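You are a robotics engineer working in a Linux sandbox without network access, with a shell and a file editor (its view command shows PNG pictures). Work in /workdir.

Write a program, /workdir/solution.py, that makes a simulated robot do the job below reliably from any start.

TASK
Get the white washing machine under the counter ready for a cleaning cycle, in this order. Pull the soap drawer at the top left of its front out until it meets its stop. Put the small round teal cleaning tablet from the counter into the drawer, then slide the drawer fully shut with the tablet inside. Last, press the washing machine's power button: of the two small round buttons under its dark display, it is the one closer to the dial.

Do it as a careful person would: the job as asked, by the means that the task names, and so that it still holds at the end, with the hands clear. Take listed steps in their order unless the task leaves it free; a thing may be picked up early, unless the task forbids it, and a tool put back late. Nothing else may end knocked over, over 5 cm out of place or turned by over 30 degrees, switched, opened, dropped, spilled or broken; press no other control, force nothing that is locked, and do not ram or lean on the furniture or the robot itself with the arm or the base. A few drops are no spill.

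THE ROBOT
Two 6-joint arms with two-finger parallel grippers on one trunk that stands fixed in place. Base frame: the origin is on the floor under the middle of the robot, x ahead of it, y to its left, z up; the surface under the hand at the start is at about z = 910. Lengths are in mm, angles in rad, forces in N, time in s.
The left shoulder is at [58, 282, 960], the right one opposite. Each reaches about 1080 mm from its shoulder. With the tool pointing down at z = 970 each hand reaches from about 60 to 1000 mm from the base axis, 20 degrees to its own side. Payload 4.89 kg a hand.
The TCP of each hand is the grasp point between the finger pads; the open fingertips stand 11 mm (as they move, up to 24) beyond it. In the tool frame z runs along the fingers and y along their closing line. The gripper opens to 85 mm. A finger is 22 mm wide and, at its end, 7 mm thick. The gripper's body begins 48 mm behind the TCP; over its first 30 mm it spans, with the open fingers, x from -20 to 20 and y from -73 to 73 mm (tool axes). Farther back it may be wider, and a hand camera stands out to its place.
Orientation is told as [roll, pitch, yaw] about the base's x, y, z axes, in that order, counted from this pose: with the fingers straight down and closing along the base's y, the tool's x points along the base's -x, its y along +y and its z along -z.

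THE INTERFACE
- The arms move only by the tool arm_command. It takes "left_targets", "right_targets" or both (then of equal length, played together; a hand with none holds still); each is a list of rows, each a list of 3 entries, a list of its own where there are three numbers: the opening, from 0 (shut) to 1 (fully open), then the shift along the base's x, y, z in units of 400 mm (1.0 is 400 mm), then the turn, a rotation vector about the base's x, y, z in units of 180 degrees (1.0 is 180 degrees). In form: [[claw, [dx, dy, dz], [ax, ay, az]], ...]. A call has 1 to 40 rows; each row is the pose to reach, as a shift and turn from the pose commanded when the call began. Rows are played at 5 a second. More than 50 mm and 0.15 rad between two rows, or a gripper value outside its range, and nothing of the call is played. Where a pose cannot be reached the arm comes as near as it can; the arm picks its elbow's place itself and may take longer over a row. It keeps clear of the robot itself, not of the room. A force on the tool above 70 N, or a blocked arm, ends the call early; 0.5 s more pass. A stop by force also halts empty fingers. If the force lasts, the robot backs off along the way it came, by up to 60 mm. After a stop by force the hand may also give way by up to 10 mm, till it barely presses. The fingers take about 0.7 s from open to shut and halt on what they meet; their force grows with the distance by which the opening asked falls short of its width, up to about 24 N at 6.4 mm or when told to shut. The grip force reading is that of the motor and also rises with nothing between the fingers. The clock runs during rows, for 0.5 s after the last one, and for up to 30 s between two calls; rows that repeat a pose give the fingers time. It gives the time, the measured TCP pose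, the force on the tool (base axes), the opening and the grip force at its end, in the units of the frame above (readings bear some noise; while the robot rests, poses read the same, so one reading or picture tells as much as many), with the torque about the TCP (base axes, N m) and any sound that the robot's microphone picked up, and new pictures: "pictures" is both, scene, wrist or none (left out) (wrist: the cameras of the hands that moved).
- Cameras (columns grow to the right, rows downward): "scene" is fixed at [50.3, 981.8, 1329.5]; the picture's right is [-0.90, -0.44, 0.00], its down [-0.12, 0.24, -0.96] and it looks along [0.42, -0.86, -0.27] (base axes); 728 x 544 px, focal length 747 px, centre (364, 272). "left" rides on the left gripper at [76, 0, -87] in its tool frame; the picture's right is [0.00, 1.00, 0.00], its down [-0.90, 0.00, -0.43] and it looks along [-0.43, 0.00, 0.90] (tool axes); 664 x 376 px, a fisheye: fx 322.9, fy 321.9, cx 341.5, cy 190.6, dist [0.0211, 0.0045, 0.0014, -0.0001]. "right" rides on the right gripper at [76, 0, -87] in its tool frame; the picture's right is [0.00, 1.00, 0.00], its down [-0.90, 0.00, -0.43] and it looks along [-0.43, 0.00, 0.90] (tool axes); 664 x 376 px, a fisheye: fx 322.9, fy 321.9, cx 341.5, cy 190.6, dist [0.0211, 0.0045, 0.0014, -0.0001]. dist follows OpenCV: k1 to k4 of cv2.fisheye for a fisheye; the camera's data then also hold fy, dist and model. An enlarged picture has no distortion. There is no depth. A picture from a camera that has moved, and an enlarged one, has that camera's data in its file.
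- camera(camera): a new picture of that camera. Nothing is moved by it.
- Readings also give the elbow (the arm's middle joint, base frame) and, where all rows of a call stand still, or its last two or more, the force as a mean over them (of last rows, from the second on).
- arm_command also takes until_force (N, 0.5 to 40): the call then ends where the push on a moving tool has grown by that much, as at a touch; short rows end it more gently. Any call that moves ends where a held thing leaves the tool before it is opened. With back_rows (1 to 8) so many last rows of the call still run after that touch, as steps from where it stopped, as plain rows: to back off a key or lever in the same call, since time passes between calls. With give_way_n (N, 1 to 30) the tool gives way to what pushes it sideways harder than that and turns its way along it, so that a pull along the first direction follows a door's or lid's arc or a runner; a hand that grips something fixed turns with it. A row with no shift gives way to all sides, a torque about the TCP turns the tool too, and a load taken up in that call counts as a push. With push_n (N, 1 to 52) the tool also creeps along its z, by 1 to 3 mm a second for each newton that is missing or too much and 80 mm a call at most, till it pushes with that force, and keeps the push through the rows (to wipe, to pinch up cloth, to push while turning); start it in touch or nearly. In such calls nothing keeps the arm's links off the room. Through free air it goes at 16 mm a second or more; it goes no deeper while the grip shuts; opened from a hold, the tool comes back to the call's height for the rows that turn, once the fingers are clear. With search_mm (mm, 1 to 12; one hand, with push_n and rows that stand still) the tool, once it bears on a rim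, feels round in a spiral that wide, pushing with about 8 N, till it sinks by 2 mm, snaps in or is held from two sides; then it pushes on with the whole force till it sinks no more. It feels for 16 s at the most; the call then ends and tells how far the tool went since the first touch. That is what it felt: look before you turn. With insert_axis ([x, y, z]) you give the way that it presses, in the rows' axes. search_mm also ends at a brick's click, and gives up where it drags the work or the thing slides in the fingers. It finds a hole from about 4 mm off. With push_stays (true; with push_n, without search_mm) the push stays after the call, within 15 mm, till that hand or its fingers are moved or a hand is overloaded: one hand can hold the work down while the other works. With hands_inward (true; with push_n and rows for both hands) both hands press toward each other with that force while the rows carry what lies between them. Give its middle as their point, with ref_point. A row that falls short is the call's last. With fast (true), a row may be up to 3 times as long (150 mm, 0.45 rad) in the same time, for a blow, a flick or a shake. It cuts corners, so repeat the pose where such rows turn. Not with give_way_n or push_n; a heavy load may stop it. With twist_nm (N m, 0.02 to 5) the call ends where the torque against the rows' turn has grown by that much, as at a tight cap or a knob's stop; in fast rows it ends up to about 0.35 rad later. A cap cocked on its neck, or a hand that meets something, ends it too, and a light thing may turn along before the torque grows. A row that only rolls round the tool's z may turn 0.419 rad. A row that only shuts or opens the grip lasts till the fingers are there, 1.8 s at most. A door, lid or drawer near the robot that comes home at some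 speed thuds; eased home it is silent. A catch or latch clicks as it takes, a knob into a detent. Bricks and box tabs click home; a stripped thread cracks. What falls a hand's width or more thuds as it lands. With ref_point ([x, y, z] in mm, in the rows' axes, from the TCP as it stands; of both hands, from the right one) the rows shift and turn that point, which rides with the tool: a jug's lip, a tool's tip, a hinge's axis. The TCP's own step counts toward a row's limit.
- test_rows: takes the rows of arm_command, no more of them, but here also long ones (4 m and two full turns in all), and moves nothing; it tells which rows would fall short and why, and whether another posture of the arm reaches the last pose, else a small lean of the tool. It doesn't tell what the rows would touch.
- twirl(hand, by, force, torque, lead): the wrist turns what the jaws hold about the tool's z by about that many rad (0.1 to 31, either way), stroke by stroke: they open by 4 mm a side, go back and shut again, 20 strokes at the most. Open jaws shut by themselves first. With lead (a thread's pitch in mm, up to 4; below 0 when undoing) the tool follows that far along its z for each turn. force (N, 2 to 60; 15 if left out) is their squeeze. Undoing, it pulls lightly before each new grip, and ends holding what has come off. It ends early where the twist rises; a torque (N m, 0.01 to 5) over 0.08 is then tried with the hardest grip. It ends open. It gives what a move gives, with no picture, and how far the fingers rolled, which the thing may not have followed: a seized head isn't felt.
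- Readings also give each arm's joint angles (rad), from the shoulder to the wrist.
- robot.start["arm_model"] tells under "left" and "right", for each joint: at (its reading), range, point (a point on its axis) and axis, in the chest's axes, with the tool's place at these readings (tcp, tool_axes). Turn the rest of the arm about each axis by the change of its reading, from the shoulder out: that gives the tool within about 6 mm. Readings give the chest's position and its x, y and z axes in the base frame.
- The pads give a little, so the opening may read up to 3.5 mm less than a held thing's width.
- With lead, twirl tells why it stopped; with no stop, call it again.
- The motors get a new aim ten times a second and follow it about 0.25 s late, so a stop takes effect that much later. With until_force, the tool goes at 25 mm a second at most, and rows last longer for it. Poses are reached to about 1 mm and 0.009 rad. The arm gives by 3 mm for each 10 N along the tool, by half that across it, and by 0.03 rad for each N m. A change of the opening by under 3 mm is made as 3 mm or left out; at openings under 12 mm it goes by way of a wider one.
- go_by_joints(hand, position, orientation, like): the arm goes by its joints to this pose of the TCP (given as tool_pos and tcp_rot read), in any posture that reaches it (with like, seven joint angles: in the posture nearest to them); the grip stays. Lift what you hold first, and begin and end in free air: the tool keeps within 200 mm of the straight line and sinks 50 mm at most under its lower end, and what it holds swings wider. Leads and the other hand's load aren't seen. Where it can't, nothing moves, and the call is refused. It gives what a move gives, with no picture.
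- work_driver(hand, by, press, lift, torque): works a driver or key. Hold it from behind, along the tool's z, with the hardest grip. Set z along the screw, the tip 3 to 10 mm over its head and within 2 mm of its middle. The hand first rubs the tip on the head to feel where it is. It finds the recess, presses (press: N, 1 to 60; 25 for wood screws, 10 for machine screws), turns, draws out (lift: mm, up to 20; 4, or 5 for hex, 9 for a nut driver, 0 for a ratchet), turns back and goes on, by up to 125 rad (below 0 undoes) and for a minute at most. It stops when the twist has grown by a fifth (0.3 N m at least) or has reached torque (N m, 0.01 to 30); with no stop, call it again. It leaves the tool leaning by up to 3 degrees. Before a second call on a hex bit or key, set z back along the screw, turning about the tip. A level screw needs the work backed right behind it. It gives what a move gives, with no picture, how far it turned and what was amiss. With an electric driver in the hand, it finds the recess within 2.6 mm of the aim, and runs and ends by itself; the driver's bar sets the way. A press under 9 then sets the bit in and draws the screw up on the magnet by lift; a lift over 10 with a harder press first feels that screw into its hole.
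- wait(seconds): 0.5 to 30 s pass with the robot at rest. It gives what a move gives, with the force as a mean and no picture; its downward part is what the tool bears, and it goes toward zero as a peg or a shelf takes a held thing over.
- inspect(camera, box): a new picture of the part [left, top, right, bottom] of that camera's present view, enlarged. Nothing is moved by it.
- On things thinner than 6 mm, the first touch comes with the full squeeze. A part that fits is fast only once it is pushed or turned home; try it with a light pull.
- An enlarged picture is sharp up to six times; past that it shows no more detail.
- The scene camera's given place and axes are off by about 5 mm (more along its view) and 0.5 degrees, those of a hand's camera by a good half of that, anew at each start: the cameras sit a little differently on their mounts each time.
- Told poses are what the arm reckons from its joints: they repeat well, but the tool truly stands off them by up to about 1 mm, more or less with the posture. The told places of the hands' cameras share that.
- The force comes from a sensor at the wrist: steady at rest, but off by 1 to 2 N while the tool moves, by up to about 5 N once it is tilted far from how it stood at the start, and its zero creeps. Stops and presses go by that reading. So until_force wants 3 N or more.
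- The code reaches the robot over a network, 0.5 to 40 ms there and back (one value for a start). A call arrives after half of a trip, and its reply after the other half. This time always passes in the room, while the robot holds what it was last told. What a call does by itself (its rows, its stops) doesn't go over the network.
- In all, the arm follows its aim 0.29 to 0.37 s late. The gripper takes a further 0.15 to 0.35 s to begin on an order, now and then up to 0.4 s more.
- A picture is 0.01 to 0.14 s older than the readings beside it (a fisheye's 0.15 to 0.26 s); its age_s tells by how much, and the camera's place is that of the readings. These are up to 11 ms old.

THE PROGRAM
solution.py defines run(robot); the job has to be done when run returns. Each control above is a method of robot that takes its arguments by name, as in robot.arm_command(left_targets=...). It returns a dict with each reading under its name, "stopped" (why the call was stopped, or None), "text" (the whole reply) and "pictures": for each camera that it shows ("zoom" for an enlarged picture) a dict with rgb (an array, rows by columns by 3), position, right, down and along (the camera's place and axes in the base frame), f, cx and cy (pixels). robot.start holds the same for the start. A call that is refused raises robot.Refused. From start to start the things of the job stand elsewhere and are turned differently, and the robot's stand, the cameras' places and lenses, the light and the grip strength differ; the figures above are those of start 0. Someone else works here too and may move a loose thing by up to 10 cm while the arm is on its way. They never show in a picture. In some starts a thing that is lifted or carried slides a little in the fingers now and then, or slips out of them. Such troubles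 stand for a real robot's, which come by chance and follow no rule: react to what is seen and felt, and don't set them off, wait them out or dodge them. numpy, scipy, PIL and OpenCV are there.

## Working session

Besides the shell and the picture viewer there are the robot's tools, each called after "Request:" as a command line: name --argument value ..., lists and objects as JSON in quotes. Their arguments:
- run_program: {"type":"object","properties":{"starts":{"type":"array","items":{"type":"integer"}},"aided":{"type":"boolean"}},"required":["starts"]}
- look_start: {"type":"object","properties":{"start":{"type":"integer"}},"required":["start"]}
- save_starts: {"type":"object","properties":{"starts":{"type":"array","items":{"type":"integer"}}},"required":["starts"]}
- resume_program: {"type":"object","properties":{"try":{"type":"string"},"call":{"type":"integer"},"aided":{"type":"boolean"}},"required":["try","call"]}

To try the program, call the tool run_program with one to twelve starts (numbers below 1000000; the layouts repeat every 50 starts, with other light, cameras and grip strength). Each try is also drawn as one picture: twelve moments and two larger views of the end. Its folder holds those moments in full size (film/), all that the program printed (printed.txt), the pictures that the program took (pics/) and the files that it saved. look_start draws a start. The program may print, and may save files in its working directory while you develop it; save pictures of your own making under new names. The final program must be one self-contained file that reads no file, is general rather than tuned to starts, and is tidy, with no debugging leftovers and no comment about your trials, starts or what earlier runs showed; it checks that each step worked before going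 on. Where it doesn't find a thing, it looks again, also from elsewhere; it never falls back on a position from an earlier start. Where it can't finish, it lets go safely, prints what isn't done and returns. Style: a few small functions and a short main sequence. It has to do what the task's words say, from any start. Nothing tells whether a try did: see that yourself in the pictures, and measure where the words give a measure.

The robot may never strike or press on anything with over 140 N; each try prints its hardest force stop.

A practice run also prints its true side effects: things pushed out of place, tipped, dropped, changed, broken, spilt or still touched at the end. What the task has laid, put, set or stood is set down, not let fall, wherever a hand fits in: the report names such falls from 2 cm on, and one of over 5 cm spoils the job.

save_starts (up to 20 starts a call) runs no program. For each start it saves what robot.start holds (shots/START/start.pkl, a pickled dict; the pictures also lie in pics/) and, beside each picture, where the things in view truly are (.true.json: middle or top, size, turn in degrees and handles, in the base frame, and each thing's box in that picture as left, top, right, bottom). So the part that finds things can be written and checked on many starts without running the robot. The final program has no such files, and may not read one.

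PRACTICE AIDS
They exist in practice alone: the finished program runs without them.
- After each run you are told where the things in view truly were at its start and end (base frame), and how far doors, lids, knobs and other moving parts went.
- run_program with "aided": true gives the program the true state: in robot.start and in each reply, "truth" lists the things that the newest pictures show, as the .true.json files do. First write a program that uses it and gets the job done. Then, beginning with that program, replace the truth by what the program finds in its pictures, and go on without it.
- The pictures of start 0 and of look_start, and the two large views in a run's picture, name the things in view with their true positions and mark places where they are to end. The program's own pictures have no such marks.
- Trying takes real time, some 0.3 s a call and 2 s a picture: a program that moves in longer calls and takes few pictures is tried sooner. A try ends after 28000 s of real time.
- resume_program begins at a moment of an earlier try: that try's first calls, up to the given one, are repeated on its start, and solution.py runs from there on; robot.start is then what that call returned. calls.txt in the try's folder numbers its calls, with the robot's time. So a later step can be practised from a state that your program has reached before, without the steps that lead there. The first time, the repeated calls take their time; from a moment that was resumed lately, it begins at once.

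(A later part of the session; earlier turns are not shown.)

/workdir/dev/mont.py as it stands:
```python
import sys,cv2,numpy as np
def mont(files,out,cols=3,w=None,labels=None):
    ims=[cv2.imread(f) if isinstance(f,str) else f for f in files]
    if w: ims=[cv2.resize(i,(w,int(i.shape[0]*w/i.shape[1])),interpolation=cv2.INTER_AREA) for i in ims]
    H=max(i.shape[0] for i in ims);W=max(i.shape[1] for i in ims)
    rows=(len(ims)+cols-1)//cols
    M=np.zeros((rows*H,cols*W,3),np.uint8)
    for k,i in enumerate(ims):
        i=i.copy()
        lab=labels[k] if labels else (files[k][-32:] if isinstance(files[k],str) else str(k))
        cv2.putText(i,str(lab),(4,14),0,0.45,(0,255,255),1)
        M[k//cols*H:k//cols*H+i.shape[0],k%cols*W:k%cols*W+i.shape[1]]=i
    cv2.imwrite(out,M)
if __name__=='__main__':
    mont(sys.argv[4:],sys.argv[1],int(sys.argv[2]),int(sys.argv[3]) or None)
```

View /workdir/dev/m1.png

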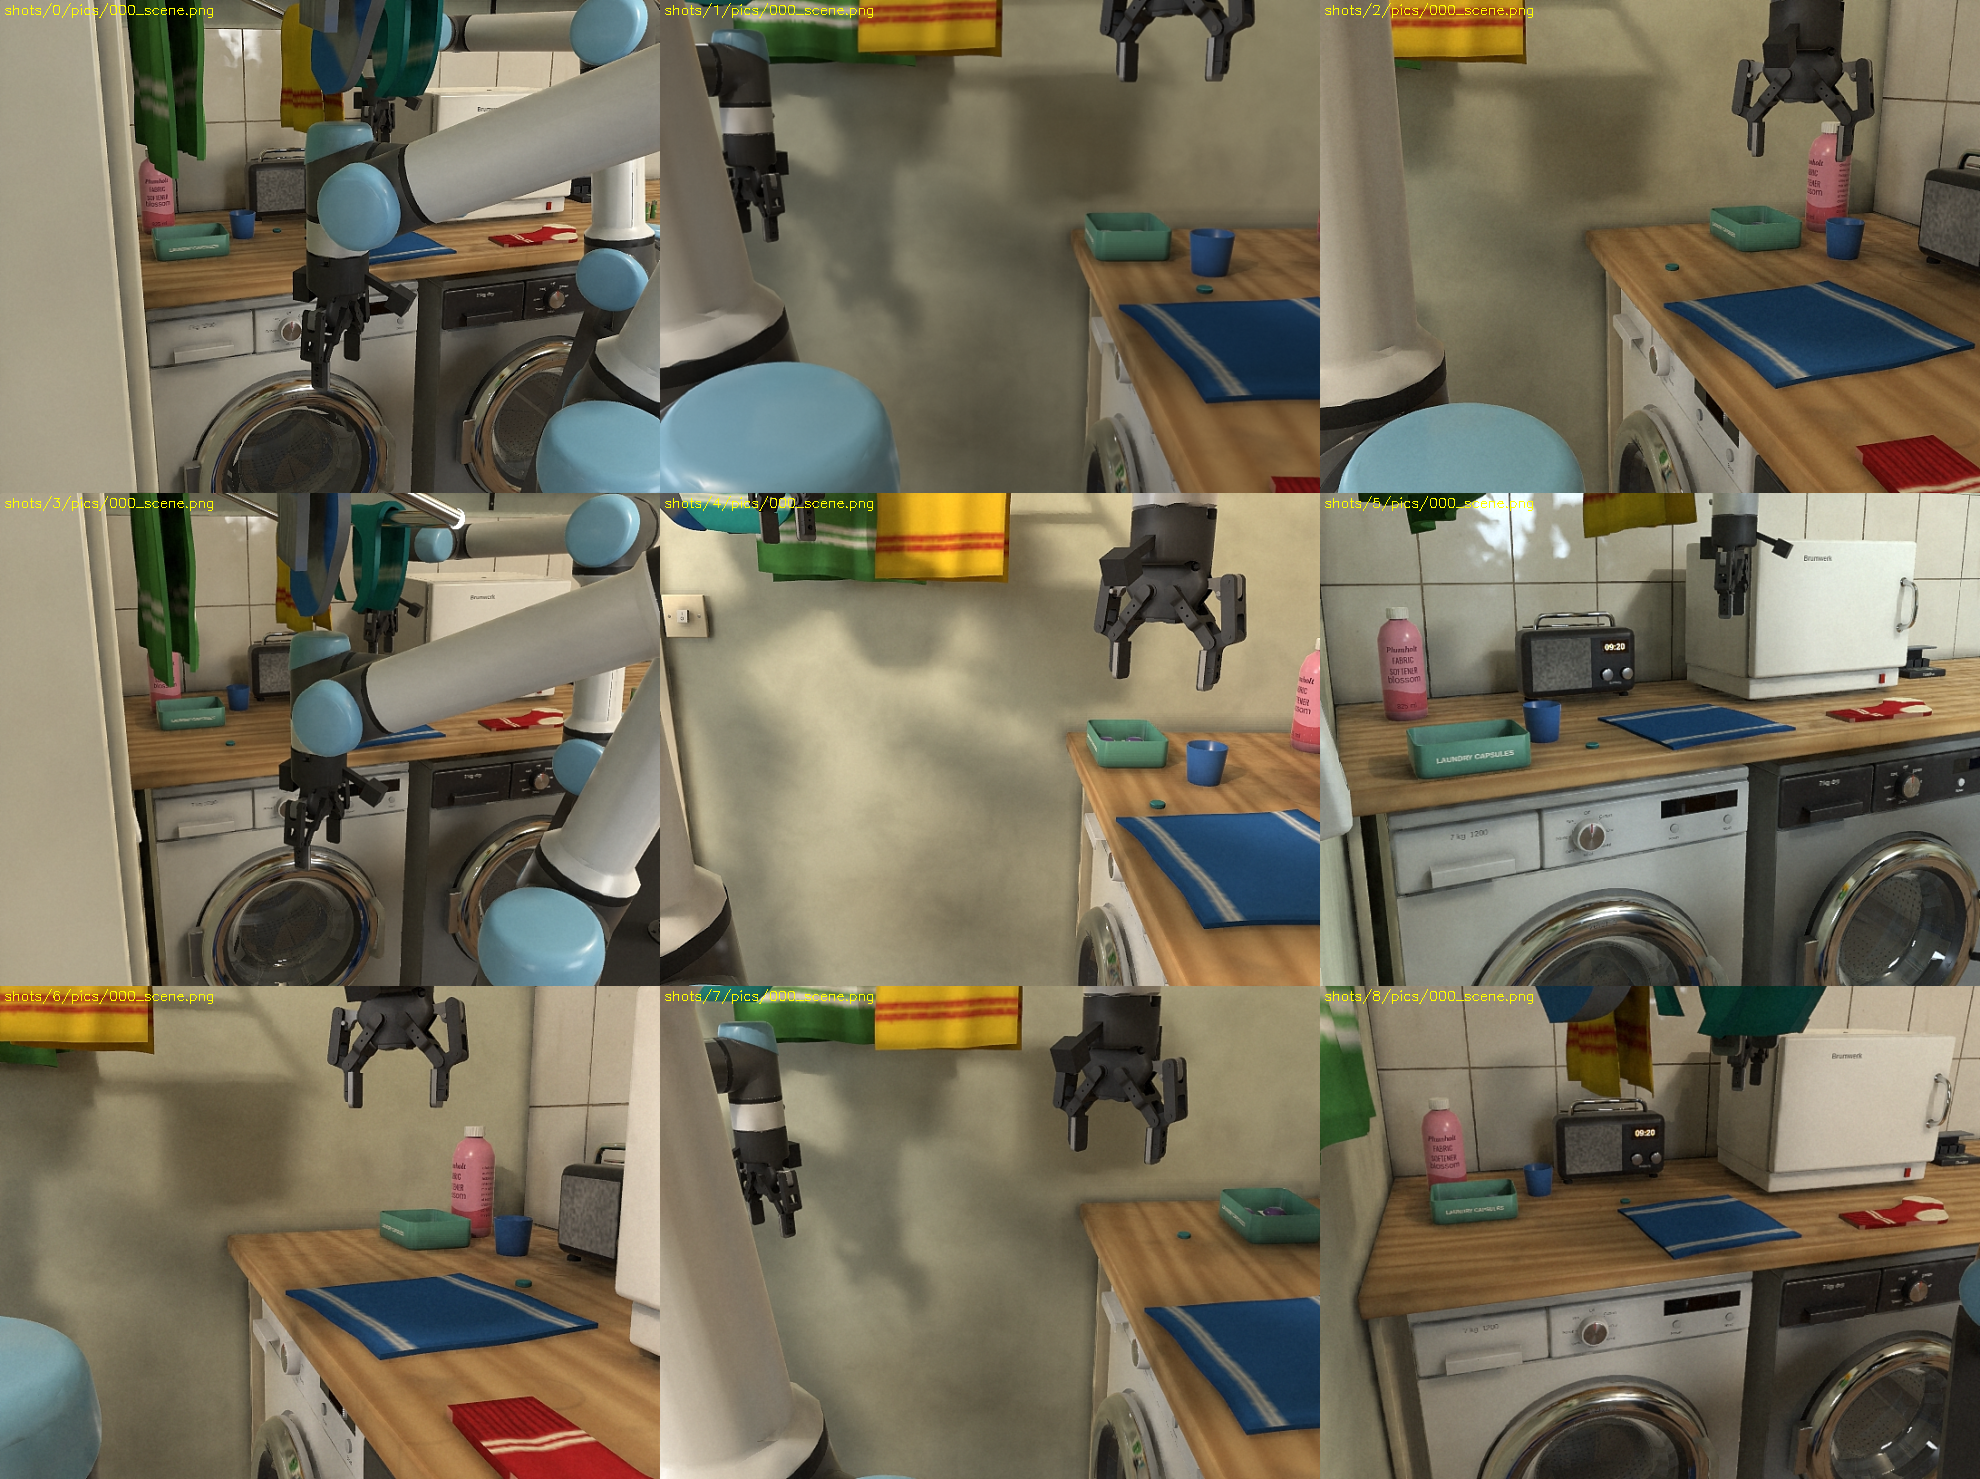

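Request:
save_starts --starts '[20,21,22,23,24,25,26,27,28,29,30,31,32,33,34,35,36,37,38,39]'

```text
shots/20: start.pkl, pics/000_scene.true.json, pics/000_right.true.json, pics/000_left.true.json
shots/21: start.pkl, pics/000_scene.true.json, pics/000_right.true.json, pics/000_left.true.json
shots/22: start.pkl, pics/000_scene.true.json, pics/000_right.true.json, pics/000_left.true.json
shots/23: start.pkl, pics/000_scene.true.json, pics/000_right.true.json, pics/000_left.true.json
shots/24: start.pkl, pics/000_scene.true.json, pics/000_right.true.json, pics/000_left.true.json
shots/25: start.pkl, pics/000_scene.true.json, pics/000_right.true.json, pics/000_left.true.json
shots/26: start.pkl, pics/000_scene.true.json, pics/000_right.true.json, pics/000_left.true.json
shots/27: start.pkl, pics/000_scene.true.json, pics/000_right.true.json, pics/000_left.true.json
shots/28: start.pkl, pics/000_scene.true.json, pics/000_right.true.json, pics/000_left.true.json
shots/29: start.pkl, pics/000_scene.true.json, pics/000_right.true.json, pics/000_left.true.json
shots/30: start.pkl, pics/000_scene.true.json, pics/000_right.true.json, pics/000_left.true.json
shots/31: start.pkl, pics/000_scene.true.json, pics/000_right.true.json, pics/000_left.true.json
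shots/32: start.pkl, pics/000_scene.true.json, pics/000_right.true.json, pics/000_left.true.json
shots/33: start.pkl, pics/000_scene.true.json, pics/000_right.true.json, pics/000_left.true.json
shots/34: start.pkl, pics/000_scene.true.json, pics/000_right.true.json, pics/000_left.true.json
shots/35: start.pkl, pics/000_scene.true.json, pics/000_right.true.json, pics/000_left.true.json
shots/36: start.pkl, pics/000_scene.true.json, pics/000_right.true.json, pics/000_left.true.json
shots/37: start.pkl, pics/000_scene.true.json, pics/000_right.true.json, pics/000_left.true.json
shots/38: start.pkl, pics/000_scene.true.json, pics/000_right.true.json, pics/000_left.true.json
shots/39: start.pkl, pics/000_scene.true.json, pics/000_right.true.json, pics/000_left.true.json
```

Request:
save_starts --starts '[40,41,42,43,44,45,46,47,48,49]'

```text
shots/40: start.pkl, pics/000_scene.true.json, pics/000_right.true.json, pics/000_left.true.json
shots/41: start.pkl, pics/000_scene.true.json, pics/000_right.true.json, pics/000_left.true.json
shots/42: start.pkl, pics/000_scene.true.json, pics/000_right.true.json, pics/000_left.true.json
shots/43: start.pkl, pics/000_scene.true.json, pics/000_right.true.json, pics/000_left.true.json
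shots/44: start.pkl, pics/000_scene.true.json, pics/000_right.true.json, pics/000_left.true.json
shots/45: start.pkl, pics/000_scene.true.json, pics/000_right.true.json, pics/000_left.true.json
shots/46: start.pkl, pics/000_scene.true.json, pics/000_right.true.json, pics/000_left.true.json
shots/47: start.pkl, pics/000_scene.true.json, pics/000_right.true.json, pics/000_left.true.json
shots/48: start.pkl, pics/000_scene.true.json, pics/000_right.true.json, pics/000_left.true.json
shots/49: start.pkl, pics/000_scene.true.json, pics/000_right.true.json, pics/000_left.true.json
```

```bash
cd /workdir; cat > dev/table2.py <<'E'
import pickle,json,numpy as np,sys,os
for s in sorted(int(x) for x in os.listdir('shots')):
    st=pickle.load(open(f'shots/{s}/start.pkl','rb'))
    T={}
    for c in('scene','left','right'):
        for t in json.load(open(f'shots/{s}/pics/000_{c}.true.json'))['things']: T[t['name']]=t
    d=T.get('washing machine soap drawer');tb=T.get('cleaning tablet')
    if d is None: print(s,'no drawer',st['left_tool_pos'],st['right_tool_pos'],[(k,v['centre']) for k,v in T.items()]);continue
    n=np.array(d['axis']);n/=np.linalg.norm(n);u=np.array([-n[1],n[0],0]);h=np.array(d['handles'][0])
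    loc=lambda p:np.round([(np.array(p)-h)@u,(np.array(p)-h)@n]).astype(int).tolist()
    g=lambda k: loc(T[k]['centre']) if k in T else None
    I=lambda v:np.round(v).astype(int).tolist()
    print(s,round(np.degrees(np.arctan2(n[1],n[0]))),I(h),'tab',g('cleaning tablet'),'cup',g('dosing cup'),'tub',g('capsule tub'),'L',I(st['left_tool_pos']),'R',I(st['right_tool_pos']),'cam',I(st['pictures']['scene']['position']),round(st['pictures']['scene']['f']),st['pictures']['scene'].get('model',''),st['pictures']['right']['f'],st['pictures']['right'].get('model'),st['pictures']['right']['rgb'].shape[:2])
E
python3 dev/table2.py
```

```text
0 135 [836, -44, 751] tab [241, -332] cup [150, -313] tub None L [384, 282, 964] R [621, -425, 1142] cam [50, 982, 1330] 747  322.9 fisheye (376, 664)
1 135 [836, -44, 751] tab [244, -105] cup [150, -140] tub None L [383, 282, 964] R [504, -362, 1197] cam [-76, -716, 1186] 747  322.9 fisheye (376, 664)
2 135 [836, -44, 751] tab [146, -45] cup None tub None L [384, 282, 965] R [569, -428, 1131] cam [-152, -639, 1206] 747  322.9 fisheye (376, 664)
3 135 [836, -44, 751] tab [75, -100] cup None tub None L [384, 282, 964] R [592, -411, 1110] cam [-12, 1032, 1399] 747  322.9 fisheye (376, 664)
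4 135 [907, -44, 751] tab [262, -49] cup [151, -153] tub None L [383, 60, 1283] R [542, -372, 1142] cam [6, -663, 1243] 664  322.9 fisheye (376, 664)
5 135 [907, -44, 751] tab [206, -51] cup [150, -137] tub None L [382, 69, 1283] R [617, -408, 1120] cam [344, 727, 1183] 747  322.9 fisheye (376, 664)
6 135 [836, -44, 751] tab [354, -298] cup None tub None L [383, 282, 964] R [550, -418, 1154] cam [-117, -707, 1132] 747  322.9 fisheye (376, 664)
7 135 [836, -44, 751] tab [42, -110] cup None tub None L [383, 282, 964] R [496, -261, 1143] cam [-109, -652, 1292] 747  322.9 fisheye (376, 664)
8 135 [836, -44, 751] tab [315, -293] cup None tub None L [377, 94, 1283] R [563, -462, 1180] cam [212, 572, 1310] 663  322.9 fisheye (376, 664)
9 135 [836, -44, 751] tab [156, -62] cup None tub None L [383, 283, 964] R [532, -314, 1156] cam [-399, -656, 1618] 747  322.9 fisheye (376, 664)
10 135 [836, -44, 751] tab [188, 10] cup [184, -228] tub None L [384, 282, 964] R [612, -448, 1137] cam [-81, -726, 1156] 747  322.9 fisheye (376, 664)
11 135 [907, -44, 751] tab [64, -291] cup None tub None L [383, 59, 1246] R [489, -274, 1238] cam [-22, -604, 1278] 717  322.9 fisheye (376, 664)
12 135 [836, -44, 751] tab [316, -312] cup [150, -335] tub None L [383, 282, 964] R [616, -521, 1124] cam [-4, -21, 1507] 310  322.9 fisheye (376, 664)
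13 135 [836, -44, 751] tab [217, -9] cup None tub None L [377, 92, 1283] R [489, -274, 1195] cam [5, 944, 1295] 747  322.9 fisheye (376, 664)
14 135 [907, -44, 751] tab [36, -172] cup None tub None L [383, 64, 1283] R [590, -373, 1185] cam [457, 412, 1680] 653  322.9 fisheye (376, 664)
15 135 [836, -44, 751] tab [192, -39] cup [150, -161] tub None L [383, 283, 964] R [572, -439, 1170] cam [-119, -659, 1243] 747  322.9 fisheye (376, 664)
16 135 [836, -44, 751] tab None cup [190, -228] tub [49, -128] L [379, 82, 1283] R [556, -358, 1125] cam [-106, -620, 1150] 747  322.9 fisheye (376, 664)
17 135 [942, -79, 751] tab [157, -51] cup None tub None L [372, 110, 1246] R [474, -299, 1212] cam [-6, 895, 1523] 747  322.9 fisheye (376, 664)
18 135 [836, -44, 751] tab [247, -231] cup None tub None L [384, 282, 965] R [486, -363, 1118] cam [56, 991, 1312] 747  322.9 fisheye (376, 664)
19 135 [836, -44, 751] tab [226, -107] cup [150, -164] tub None L [378, 86, 1283] R [547, -295, 1179] cam [-337, -785, 1417] 747  322.9 fisheye (376, 664)
20 135 [942, -8, 751] tab [64, -67] cup None tub None L [357, 151, 1246] R [511, -230, 1208] cam [-37, -660, 1148] 747  322.9 fisheye (376, 664)
21 135 [907, 27, 751] tab [195, -82] cup None tub None L [360, 143, 1225] R [599, -266, 1166] cam [108, 724, 1184] 747  322.9 fisheye (376, 664)
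22 135 [907, -44, 751] tab [-101, 5] cup None tub None L [365, 133, 1246] R [503, -248, 1240] cam [-14, -608, 1304] 693  322.9 fisheye (376, 664)
23 135 [836, -44, 751] tab [208, -317] cup [150, -315] tub [11, -216] L [383, 282, 964] R [633, -359, 1122] cam [-74, -694, 1248] 747  322.9 fisheye (376, 664)
24 135 [871, -8, 751] tab [315, -293] cup None tub None L [385, 51, 1245] R [440, -347, 1172] cam [57, -753, 1185] 660  322.9 fisheye (376, 664)
25 135 [836, -44, 751] tab [256, -10] cup [150, -308] tub None L [381, 74, 1282] R [604, -437, 1171] cam [175, 628, 1236] 642  322.9 fisheye (376, 664)
26 135 [836, -44, 751] tab [245, -33] cup [204, -228] tub [64, -128] L [378, 89, 1283] R [575, -372, 1136] cam [-66, -584, 1328] 746  322.9 fisheye (376, 664)
27 135 [907, -44, 751] tab [128, -146] cup None tub None L [383, 62, 1283] R [502, -250, 1181] cam [-276, -847, 1272] 747  322.9 fisheye (376, 664)
28 135 [836, -44, 751] tab [235, -134] cup None tub None L [383, 282, 964] R [456, -327, 1158] cam [-422, -744, 1439] 747  322.9 fisheye (376, 664)
29 135 [907, -44, 751] tab [119, -117] cup None tub None L [367, 129, 1246] R [502, -321, 1226] cam [-99, -581, 1287] 747  322.9 fisheye (376, 664)
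30 135 [977, -44, 751] tab [78, -135] cup None tub None L [373, 103, 1195] R [503, -248, 1148] cam [58, -713, 1157] 747  322.9 fisheye (376, 664)
31 135 [836, -44, 751] tab [176, -301] cup [150, -366] tub None L [379, 81, 1283] R [609, -411, 1138] cam [53, -768, 1295] 681  322.9 fisheye (376, 664)
32 135 [836, -44, 751] tab [118, -71] cup [151, -312] tub None L [381, 74, 1283] R [626, -470, 1150] cam [54, 907, 1380] 747  322.9 fisheye (376, 664)
33 135 [836, -44, 751] tab [163, -247] cup None tub None L [379, 83, 1283] R [552, -312, 1105] cam [-2, -3, 1508] 344  322.9 fisheye (376, 664)
34 135 [871, -8, 751] tab [170, -88] cup None tub None L [361, 141, 1246] R [500, -252, 1229] cam [57, 979, 1518] 747  322.9 fisheye (376, 664)
35 135 [836, -44, 751] tab [251, -54] cup None tub None L [383, 282, 965] R [491, -271, 1170] cam [-470, -716, 1406] 747  322.9 fisheye (376, 664)
36 135 [836, -44, 751] tab [-33, -184] cup None tub None L [383, 282, 964] R [502, -249, 1148] cam [-21, -688, 1310] 747  322.9 fisheye (376, 664)
37 135 [907, -44, 751] tab [257, -202] cup None tub None L [385, 52, 1246] R [494, -264, 1215] cam [119, 936, 1291] 747  322.9 fisheye (376, 664)
38 135 [942, -8, 751] tab [82, -293] cup None tub None L [368, 123, 1224] R [493, -266, 1180] cam [336, 735, 1871] 747  322.9 fisheye (376, 664)
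39 135 [907, 27, 751] tab [144, -132] cup None tub None L [372, 111, 1182] R [494, -266, 1244] cam [193, 677, 1346] 739  322.9 fisheye (376, 664)
40 90 [760, -822, 751] tab [257, 10] cup None tub None L [385, -42, 1202] R [497, -517, 1118] cam [763, 433, 1333] 747  322.9 fisheye (376, 664)
41 135 [836, -44, 751] tab [226, -78] cup [150, -148] tub None L [381, 73, 1284] R [521, -371, 1158] cam [120, 609, 1177] 617  322.9 fisheye (376, 664)
42 135 [836, -44, 751] tab [45, -153] cup None tub None L [380, 75, 1283] R [520, -391, 1182] cam [-99, 840, 1237] 747  322.9 fisheye (376, 664)
43 135 [836, -44, 751] tab [14, -313] cup None tub None L [383, 282, 964] R [577, -455, 1201] cam [-5, -37, 1516] 348  322.9 fisheye (376, 664)
44 135 [836, -44, 751] tab [253, -10] cup None tub None L [384, 282, 965] R [484, -283, 1114] cam [-407, -849, 1315] 747  322.9 fisheye (376, 664)
45 135 [836, -44, 751] tab [-35, -138] cup None tub None L [384, 282, 964] R [574, -383, 1202] cam [-124, -613, 1296] 747  322.9 fisheye (376, 664)
46 135 [836, -44, 751] tab [218, -168] cup [150, -146] tub None L [383, 282, 964] R [467, -310, 1181] cam [-122, -650, 1148] 747  322.9 fisheye (376, 664)
47 135 [836, -44, 751] tab [91, -97] cup None tub None L [383, 282, 964] R [486, -279, 1160] cam [-139, -676, 1133] 747  322.9 fisheye (376, 664)
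48 135 [907, 27, 751] tab [12, -6] cup None tub None L [374, 102, 1244] R [440, -177, 1228] cam [212, 747, 1209] 747  322.9 fisheye (376, 664)
49 135 [836, -44, 751] tab [239, 1] cup None tub None L [384, 282, 965] R [544, -394, 1188] cam [-128, -684, 1128] 747  322.9 fisheye (376, 664)
```

```bash
cd /workdir; python3 dev/mont.py dev/m1.png 3 660 $(for s in 40 12 38 22; do echo shots/$s/pics/000_scene.png shots/$s/pics/000_left.png shots/$s/pics/000_right.png; done); python3 - <<'E'
import pickle,json,numpy as np
for s in (40,4,30,39,48,20):
    st=pickle.load(open(f'shots/{s}/start.pkl','rb'))
    print(s,st['left_joint angles'],st['left_elbow'],st['right_joint angles'],st['right_elbow'])
T={}
for s in range(50):
    TT={}
    for c in('scene','left','right'):
        for t in json.load(open(f'shots/{s}/pics/000_{c}.true.json'))['things']: TT[t['name']]=t
    d=TT['washing machine soap drawer'];n=np.array(d['axis']);n/=np.linalg.norm(n);u=np.array([-n[1],n[0],0]);h=np.array(d['handles'][0])
    loc=lambda p:np.round([(np.array(p)-h)@u,(np.array(p)-h)@n,p[2]]).astype(int).tolist()
    for k,v in TT.items():
        T.setdefault(k,[]).append((s,loc(v['centre']),v.get('size'),[loc(c) for c in v.get('corners',[])], v.get('foot_top_z')))
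for k,v in T.items():
    print(k,len(v),v[0], np.ptp([x[1] for x in v],axis=0))
E
```

```text
40 [0.717, 0.147, 0.0, 1.26, 1.407, 1.573, 0.717] [101.9, 374.0, 1379.9] [-0.524, -0.154, 0.0, 1.775, 1.621, 1.571, -0.524] [6.9, -381.1, 1380.1]
4 [0.559, -0.002, 0.0, 1.208, 1.206, 1.571, 0.559] [55.0, 415.0, 1385.1] [-0.182, -0.063, 0.0, 1.632, 1.571, 1.571, -0.182] [35.1, -408.1, 1384.0]
30 [0.485, -0.148, 0.0, 1.573, 1.426, 1.569, 0.483] [1.0, 443.1, 1379.9] [0.086, -0.086, 0.0, 1.639, 1.553, 1.571, 0.086] [23.9, -416.1, 1383.0]
39 [0.471, -0.168, 0.0, 1.621, 1.454, 1.571, 0.471] [-6.0, 446.0, 1379.0] [0.047, -0.087, 0.0, 1.391, 1.304, 1.571, 0.045] [23.1, -414.9, 1383.0]
48 [0.487, -0.122, 0.0, 1.422, 1.302, 1.571, 0.487] [11.1, 437.9, 1382.1] [0.267, -0.122, 0.0, 1.466, 1.344, 1.571, 0.265] [8.1, -427.1, 1382.1]
20 [0.394, -0.23, 0.0, 1.504, 1.276, 1.571, 0.394] [-32.2, 450.9, 1373.9] [0.122, -0.038, 0.0, 1.442, 1.405, 1.571, 0.122] [43.0, -415.0, 1385.2]
washing machine soap drawer 50 (0, [4, -105, 770], None, [], None) [1 0 0]
cleaning tablet 49 (0, [241, -332, 913], [22.0, 22.0, 7.0], [], [910.0, 917.0]) [455 342   0]
washing machine power button 46 (0, [340, -22, 760], None, [], None) [2 1 0]
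flannel 49 (0, [431, -129, 913], None, [[544, -272, 913], [286, -239, 913], [315, 22, 913], [573, -11, 913]], None) [0 1 0]
dosing cup 16 (0, [150, -313, 940], [64.0, 61.0, 60.0], [], [910.0, 970.0]) [ 54 229   0]
washing machine start button 33 (0, [445, -21, 760], None, [], None) [0 1 0]
baby bib 39 (0, [151, 551, 1356], None, [[166, 465, 1395], [132, 466, 1364], [135, 633, 1398], [167, 638, 1383]], None) [1 2 0]
radio 9 (0, [330, -490, 1006], [260.0, 86.0, 192.0], [], [910.0, 1102.0]) [0 1 0]
towel warmer door 20 (0, [831, -235, 1109], None, [], None) [1 0 0]
tumble dryer water tank 19 (0, [652, -76, 768], None, [], None) [1 0 0]
washing machine program dial 14 (0, [185, -13, 776], None, [], None) [0 0 0]
duster 42 (1, [151, 260, 1317], None, [[172, 166, 1392], [124, 167, 1254], [130, 348, 1390], [168, 361, 1228]], None) [1 1 0]
radio volume knob 13 (2, [382, -438, 966], None, [], None) [0 0 0]
wool sock 19 (2, [834, -70, 913], None, [[933, -148, 913], [701, -89, 913], [699, -18, 913], [953, -86, 913]], None) [802 777 480]
wash-house light switch 3 (3, [-155, 812, 1151], None, [], None) [0 0 0]
hand towel 26 (4, [-90, 456, 1368], None, [[-75, 301, 1486], [-109, 298, 1509], [-100, 608, 1338], [-70, 620, 1356]], None) [1 1 0]
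radio tuning knob 10 (5, [429, -438, 966], None, [], None) [0 0 0]
laundry pod 6 (10, [79, -100, 924], [42.0, 36.0, 20.0], [], [914.0, 934.0]) [ 54 217   0]
capsule tub 3 (16, [49, -128, 935], [160.0, 120.0, 50.0], [], [910.0, 960.0]) [53 88  0]
```

View /workdir/dev/m1.png

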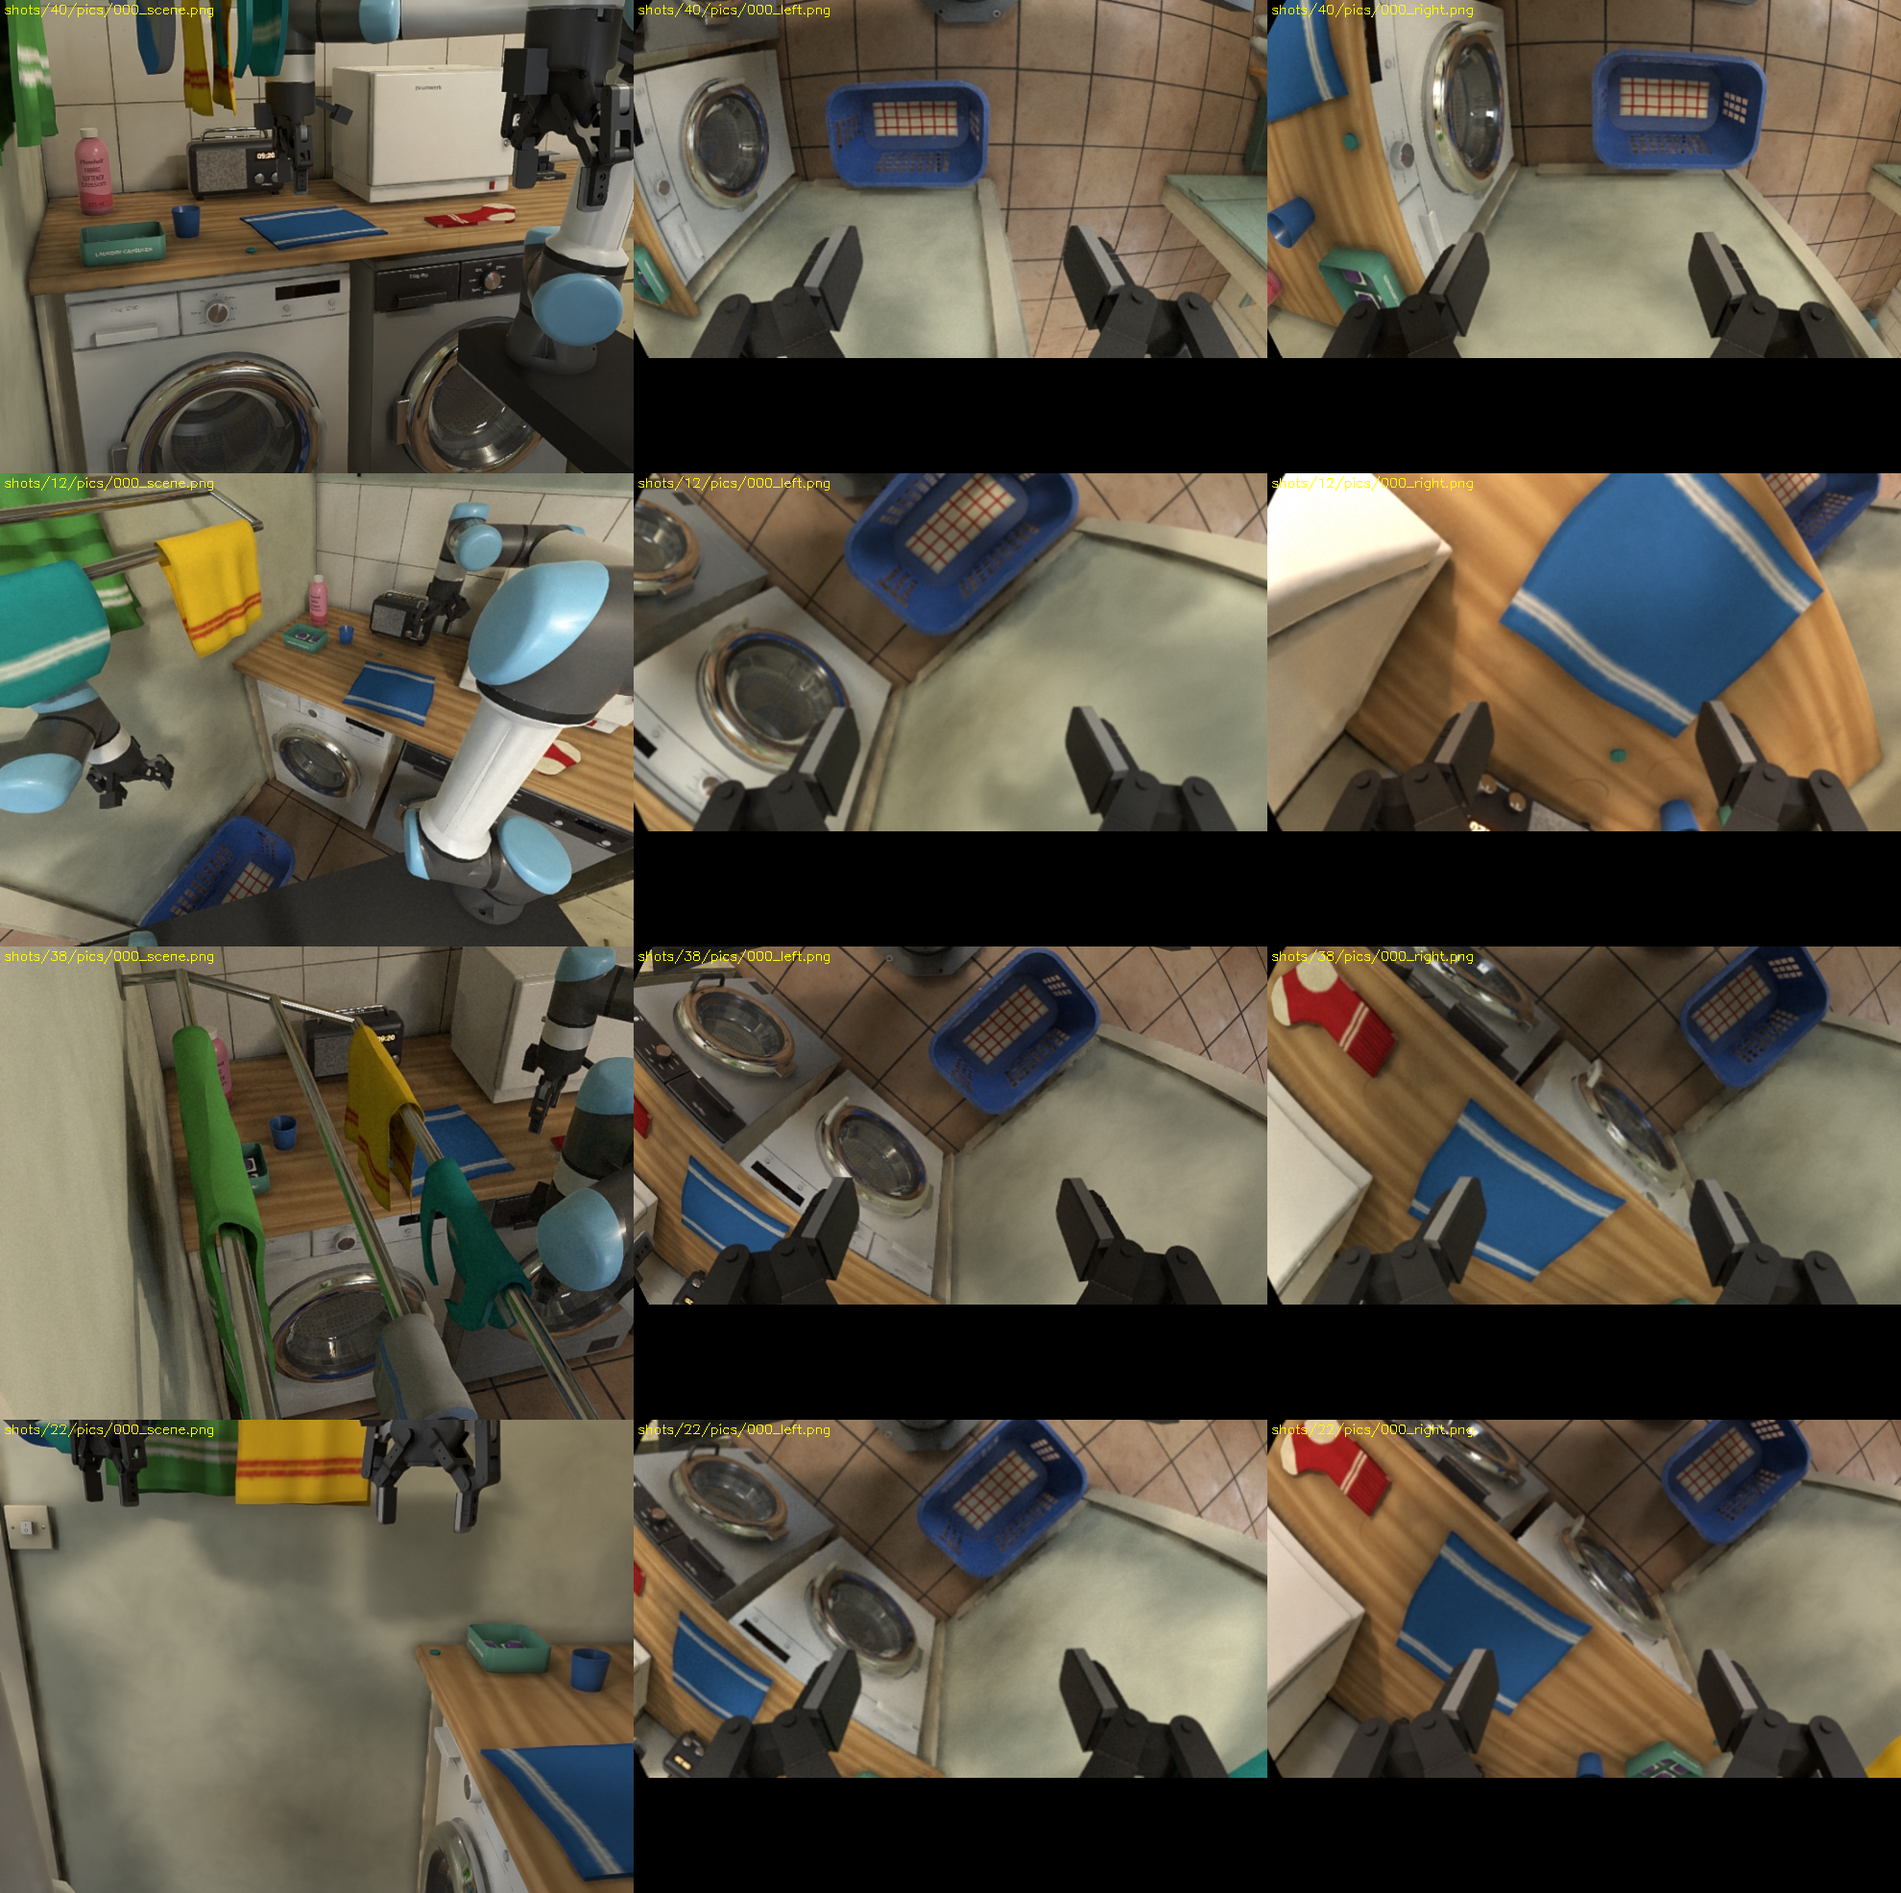

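```bash
cd /workdir; cat > solution.py <<'E'
import numpy as np, pickle
def run(robot):
    r=robot.inspect(camera='scene',box=[70,330,230,430]); print(r['text']); print({k:(v if k!='rgb' else v.shape) for k,v in r['pictures']['zoom'].items()})
    r=robot.inspect(camera='scene',box=[220,300,420,420])
    r=robot.inspect(camera='right',box=[40,100,160,200]); print(r['text']); print({k:(v if k!='rgb' else v.shape) for k,v in r['pictures']['zoom'].items()})
    r=robot.inspect(camera='right',box=[0,0,664,376]); print({k:(v if k!='rgb' else v.shape) for k,v in r['pictures']['zoom'].items()})
    r=robot.inspect(camera='scene',box=[570,40,728,260])
    r=robot.test_rows(right_targets=[[1,[0.2,0,0],[0,0,0]],[1,[1.5,0,0],[0,0,0]]]); print(r)
    r=robot.arm_command(right_targets=[[0.4,[0,0,0],[0,0,0]]]*3,left_targets=[[0.4,[0,0,0],[0,0,0]]]*3); print({k:v for k,v in r.items() if k not in('pictures','truth')}, list(r['pictures']))
    r=robot.inspect(camera='scene',box=[570,40,728,260])
    r=robot.arm_command(right_targets=[[0,[0,0,0],[0,0,0]]]*3,left_targets=[[0,[0,0,0],[0,0,0]]]*3,pictures='both'); print(r['text'])
    r=robot.inspect(camera='scene',box=[570,40,728,260])
E
```

```text
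(no output)
```

Request:
run_program --starts '[40]' --aided true

```text
start 40: the program ran to its end; ended at 4 s after 10 calls; force stops 0; side effects: none; picture: runs/004_start40/film.png
truly, at the start (base frame, mm): washing machine soap drawer middle [756.0, -927.0, 770.0], slid to 0.0 (shut 0.0, open 200.0); cleaning tablet middle [503.0, -812.0, 913.0], turned -24.0 degrees; washing machine power button middle [420.0, -844.0, 760.0], slid to -0.0 (shut 0.0, open 2.0); duster middle [609.0, -562.0, 1317.0], its own corners [[592.0, -460.0, 1228.0], [591.0, -646.0, 1233.0], [634.0, -655.0, 1221.0], [619.0, -473.0, 1228.0]], 18% lying open; baby bib middle [609.0, -271.0, 1356.0], its own corners [[594.0, -201.0, 1318.0], [597.0, -335.0, 1310.0], [628.0, -352.0, 1343.0], [626.0, -197.0, 1333.0]], 25% lying open; wool sock middle [728.0, -116.0, 1393.0], its own corners [[716.0, -51.0, 1379.0], [724.0, -185.0, 1323.0], [745.0, -150.0, 1364.0], [746.0, -79.0, 1354.0]], 24% lying open; laundry pod middle [715.0, -849.0, 924.0], turned -180.0 degrees
truly, at the end (base frame, mm): washing machine soap drawer middle [756.0, -927.0, 770.0], slid to 0.0 (shut 0.0, open 200.0); cleaning tablet middle [503.0, -812.0, 913.0], turned -24.0 degrees; washing machine power button middle [420.0, -844.0, 760.0], slid to -0.0 (shut 0.0, open 2.0); duster middle [609.0, -562.0, 1317.0], its own corners [[592.0, -460.0, 1228.0], [591.0, -646.0, 1233.0], [634.0, -655.0, 1221.0], [619.0, -473.0, 1228.0]], 18% lying open; baby bib middle [609.0, -271.0, 1356.0], its own corners [[594.0, -201.0, 1318.0], [597.0, -335.0, 1310.0], [628.0, -352.0, 1343.0], [626.0, -197.0, 1333.0]], 25% lying open; wool sock middle [728.0, -116.0, 1393.0], its own corners [[716.0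, -51.0, 1379.0], [724.0, -185.0, 1323.0], [745.0, -150.0, 1364.0], [746.0, -79.0, 1354.0]], 24% lying open; laundry pod middle [715.0, -849.0, 924.0], turned -180.0 degrees
truly, parts that move: washing machine soap drawer slides from 0 (shut) to 200 (open) mm: 0 at the start, 0 to 0 on the way, 0 at the end; washing machine power button slides from 0 (shut) to 2 (open) mm: -0 at the start, -0 to -0 on the way, -0 at the end
.9\nleft_grasp_force: 0.0\nleft_joint angles: [0.717, 0.147, 0.0, 1.26, 1.407, 1.571, 0.717]\nleft_elbow: [101.9, 374.0, 1379.9]\nright_tool_pos: [496.8, -516.6, 1118.2]\nright_tcp_rot: [0.0, 0.0, 0.002]\nright_force: [0.1, 0.1, 0.0]\nright_mean force: [0.02, 0.0, 0.0]\nright_moment: [-0.02, 0.01, 0.0]\nright_opening: 33.5\nright_grasp_force: 0.1\nright_joint angles: [-0.524, -0.154, 0.0, 1.775, 1.621, 1.571, -0.524]\nright_elbow: [6.9, -381.1, 1380.1]\nleft joints allow a turn about the tool's z of: [3.665, -2.269]\nright joints allow a turn about the tool's z of: [3.491, -2.443]\nchest position: [-0.1, 0.0, 960.0]\nchest axes: [[1.0, 0.0, 0.0], [0.0, 1.0, 0.0], [0.0, 0.0, 1.0]]", 'clock': 2.2, 'left_tool_pos': [385.4, -41.5, 1202.4], 'left_tcp_rot': [0.002, 0.0, 0.0], 'left_force': [-0.2, 0.1, 0.1], 'left_mean force': [0.0, 0.01, -0.03], 'left_moment': [-0.02, -0.02, 0.0], 'left_opening': 33.9, 'left_grasp_force': 0.0, 'left_joint angles': [0.717, 0.147, 0.0, 1.26, 1.407, 1.571, 0.717], 'left_elbow': [101.9, 374.0, 1379.9], 'right_tool_pos': [496.8, -516.6, 1118.2], 'right_tcp_rot': [0.0, 0.0, 0.002], 'right_force': [0.1, 0.1, 0.0], 'right_mean force': [0.02, 0.0, 0.0], 'right_moment': [-0.02, 0.01, 0.0], 'right_opening': 33.5, 'right_grasp_force': 0.1, 'right_joint angles': [-0.524, -0.154, 0.0, 1.775, 1.621, 1.571, -0.524], 'right_elbow': [6.9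, -381.1, 1380.1], "left joints allow a turn about the tool's z of": [3.665, -2.269], "right joints allow a turn about the tool's z of": [3.491, -2.443], 'chest position': [-0.1, 0.0, 960.0], 'chest axes': [[1.0, 0.0, 0.0], [0.0, 1.0, 0.0], [0.0, 0.0, 1.0]]} []
clock: 4.0
left_tool_pos: [385.4, -41.5, 1202.4]
left_tcp_rot: [0.002, 0.0, 0.0]
left_force: [0.0, 0.2, 0.0]
left_mean force: [-0.01, 0.02, -0.01]
left_moment: [-0.02, 0.0, 0.0]
left_opening: 0.0
left_grasp_force: 30.2
left_joint angles: [0.717, 0.147, 0.0, 1.26, 1.407, 1.571, 0.717]
left_elbow: [101.9, 374.0, 1379.9]
right_tool_pos: [496.8, -516.6, 1118.2]
right_tcp_rot: [0.0, 0.0, 0.002]
right_force: [0.0, 0.1, -0.1]
right_mean force: [0.02, -0.03, 0.0]
right_moment: [-0.01, 0.0, 0.0]
right_opening: 0.0
right_grasp_force: 30.2
right_joint angles: [-0.524, -0.154, 0.0, 1.775, 1.621, 1.571, -0.524]
right_elbow: [6.9, -381.1, 1380.1]
left joints allow a turn about the tool's z of: [3.665, -2.269]
right joints allow a turn about the tool's z of: [3.491, -2.443]
chest position: [-0.1, 0.0, 960.0]
chest axes: [[1.0, 0.0, 0.0], [0.0, 1.0, 0.0], [0.0, 0.0, 1.0]]
```

```bash
cd /workdir; ls runs/004_start40 runs/004_start40/pics; cat runs/004_start40/calls.txt; head -c 3500 runs/004_start40/printed.txt; python3 dev/mont.py dev/m1.png 3 0 runs/004_start40/pics/*zoom*.png
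```

```text
runs/004_start40:
calls.txt
film
film.png
pics
printed.txt
solution.py

runs/004_start40/pics:
000_left.json
000_left.png
000_right.json
000_right.png
000_scene.json
000_scene.png
001_zoom.json
001_zoom.png
002_zoom.json
002_zoom.png
003_zoom.json
003_zoom.png
004_zoom.json
004_zoom.png
005_zoom.json
005_zoom.png
008_zoom.json
008_zoom.png
009_left.json
009_left.png
009_right.json
009_right.png
009_scene.json
009_scene.png
010_zoom.json
010_zoom.png
1 0.0 s inspect
2 0.1 s inspect
3 0.1 s inspect
4 0.1 s inspect
5 0.1 s inspect
6 0.1 s test_rows
7 2.2 s arm_command
8 2.2 s inspect
9 4.0 s arm_command
10 4.1 s inspect
4.55 times; it has an f, cx and cy of its own
{'position': array([ 762.8,  432.8, 1333.1]), 'right': array([-0.9506,  0.3103,  0.    ]), 'down': array([ 0.0922,  0.2826, -0.9548]), 'along': array([-0.2963, -0.9077, -0.2973]), 'f': 3400.3, 'cx': 1337.7, 'cy': -219.4, 'age_s': 0.094, 'rgb': (544, 728, 3)}
2.85 times; it has an f, cx and cy of its own
{'position': array([ 420.1, -516.5, 1204.6]), 'right': array([-1.e-03,  1.e+00, -9.e-04]), 'down': array([0.9024, 0.0012, 0.431 ]), 'along': array([ 4.310e-01, -4.000e-04, -9.024e-01]), 'f': 920.8, 'cx': 1239.0, 'cy': 499.9, 'age_s': 0.221, 'rgb': (664, 664, 3)}
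{'position': array([ 420.1, -516.5, 1204.6]), 'right': array([-1.e-03,  1.e+00, -9.e-04]), 'down': array([0.9024, 0.0012, 0.431 ]), 'along': array([ 4.310e-01, -4.000e-04, -9.024e-01]), 'f': 154.8, 'cx': 331.8, 'cy': 331.8, 'age_s': 0.198, 'rgb': (664, 664, 3)}
{'stopped': None, 'text': 'right hand would fall short: row 2 (row 2: joint 3 at its end (1 is at the shoulder); short by 218.0 mm and 0.0 rad; no clear posture reaches the last pose from here)', 'right hand would fall short': 'row 2 (row 2: joint 3 at its end (1 is at the shoulder); short by 218.0 mm and 0.0 rad; no clear posture reaches the last pose from here)', 'truth': [{'name': 'washing machine soap drawer', 'centre': [756.0, -927.0, 770.0], 'handles': [[760.0, -822.0, 751.0]], 'moves': 'slides', 'axis': [0.0, 1.0, 0.0], 'now': 0.0, 'shut_open': [0.0, 200.0]}, {'name': 'cleaning tablet', 'centre': [503.0, -812.0, 913.0], 'size': [22.0, 22.0, 7.0], 'yaw': -24.0, 'tilt': 0, 'foot_top_z': [910.0, 917.0]}, {'name': 'washing machine power button', 'centre': [420.0, -844.0, 760.0], 'handles': [[420.0, -842.0, 760.0]], 'moves': 'slides', 'axis': [0.0, -1.0, 0.0], 'now': -0.0, 'shut_open': [0.0, 2.0]}, {'name': 'duster', 'centre': [609.0, -562.0, 1317.0], 'corners': [[589.0, -656.0, 1392.0], [636.0, -656.0, 1254.0], [630.0, -474.0, 1390.0], [592.0, -460.0, 1228.0]], 'top_z': 1416.0, 'own_corners': [[592.0, -460.0, 1228.0], [591.0, -646.0, 1233.0], [634.0, -655.0, 1221.0], [619.0, -473.0, 1228.0]], 'lies_open': 0.18}, {'name': 'baby bib', 'centre': [609.0, -271.0, 1356.0], 'corners': [[594.0, -358.0, 1395.0], [627.0, -356.0, 1364.0], [625.0, -189.0, 1398.0], [594.0, -185.0, 1383.0]], 'top_z': 1416.0, 'own_corners': [[594.0, -201.0, 1318.0], [597.0, -335.0, 1310.0], [628.0, -352.0, 1343.0], [626.0, -197.0, 1333.0]], 'lies_open':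 0.25}, {'name': 'wool sock', 'centre': [728.0, -116.0, 1393.0], 'corners': [[723.0, -185.0, 1348.0], [724.0, -185.0, 1323.0], [744.0, -63.0, 1446.0], [716.0, -43.0, 1406.0]], 'top_z': 1465.0, 'own_corners': [[716.0, -51.0, 1379.0], [724.0, -185.0, 1323.0], [745.0, -150.0, 1364.0], [746.0, -79.0, 1354.0]], 'lies_open': 0.24}, {'name': 'laundry pod', 'centre': [715.0, -849.0, 924.0], 'size': [42.0, 36.0, 20.0], 'yaw': -180.0, 'tilt': 0, 'foot_top_z': [914.0, 934.0]}], 'pictures': {}}
{'stopped': None, 'text': "clock: 2.2\nleft_tool_pos: [385.4, -41.5, 1202.4]\nleft_tcp_rot: [0.002, 0.0, 0.0]\nleft_force: [-0.2, 0.1, 0.1]\nleft_mean force: [0.0, 0.01, -0.03]\nleft_moment: [-0.02, -0.02, 0.0]\nleft_opening: 33.9\nleft_grasp_force: 0.0\nleft_joint angles: [0.717, 0.147, 0.0, 1.26, 1.407, 1.571, 0.717]\nleft_elbow: [101.9, 374.0, 1379.9]\nright_tool_pos: [496.8, -516.6, 1118.2]\nright_tcp_rot: [0.0, 0.0, 0.002]\nright_force: [0.1, 0.1, 0.0]\nright_mean force: [0.02, 0.0, 0.0]\nright_moment: [-0.02, 0.01, 0.0]\nright_opening: 33.5\nright_grasp_force: 0.1\nright_jo
```

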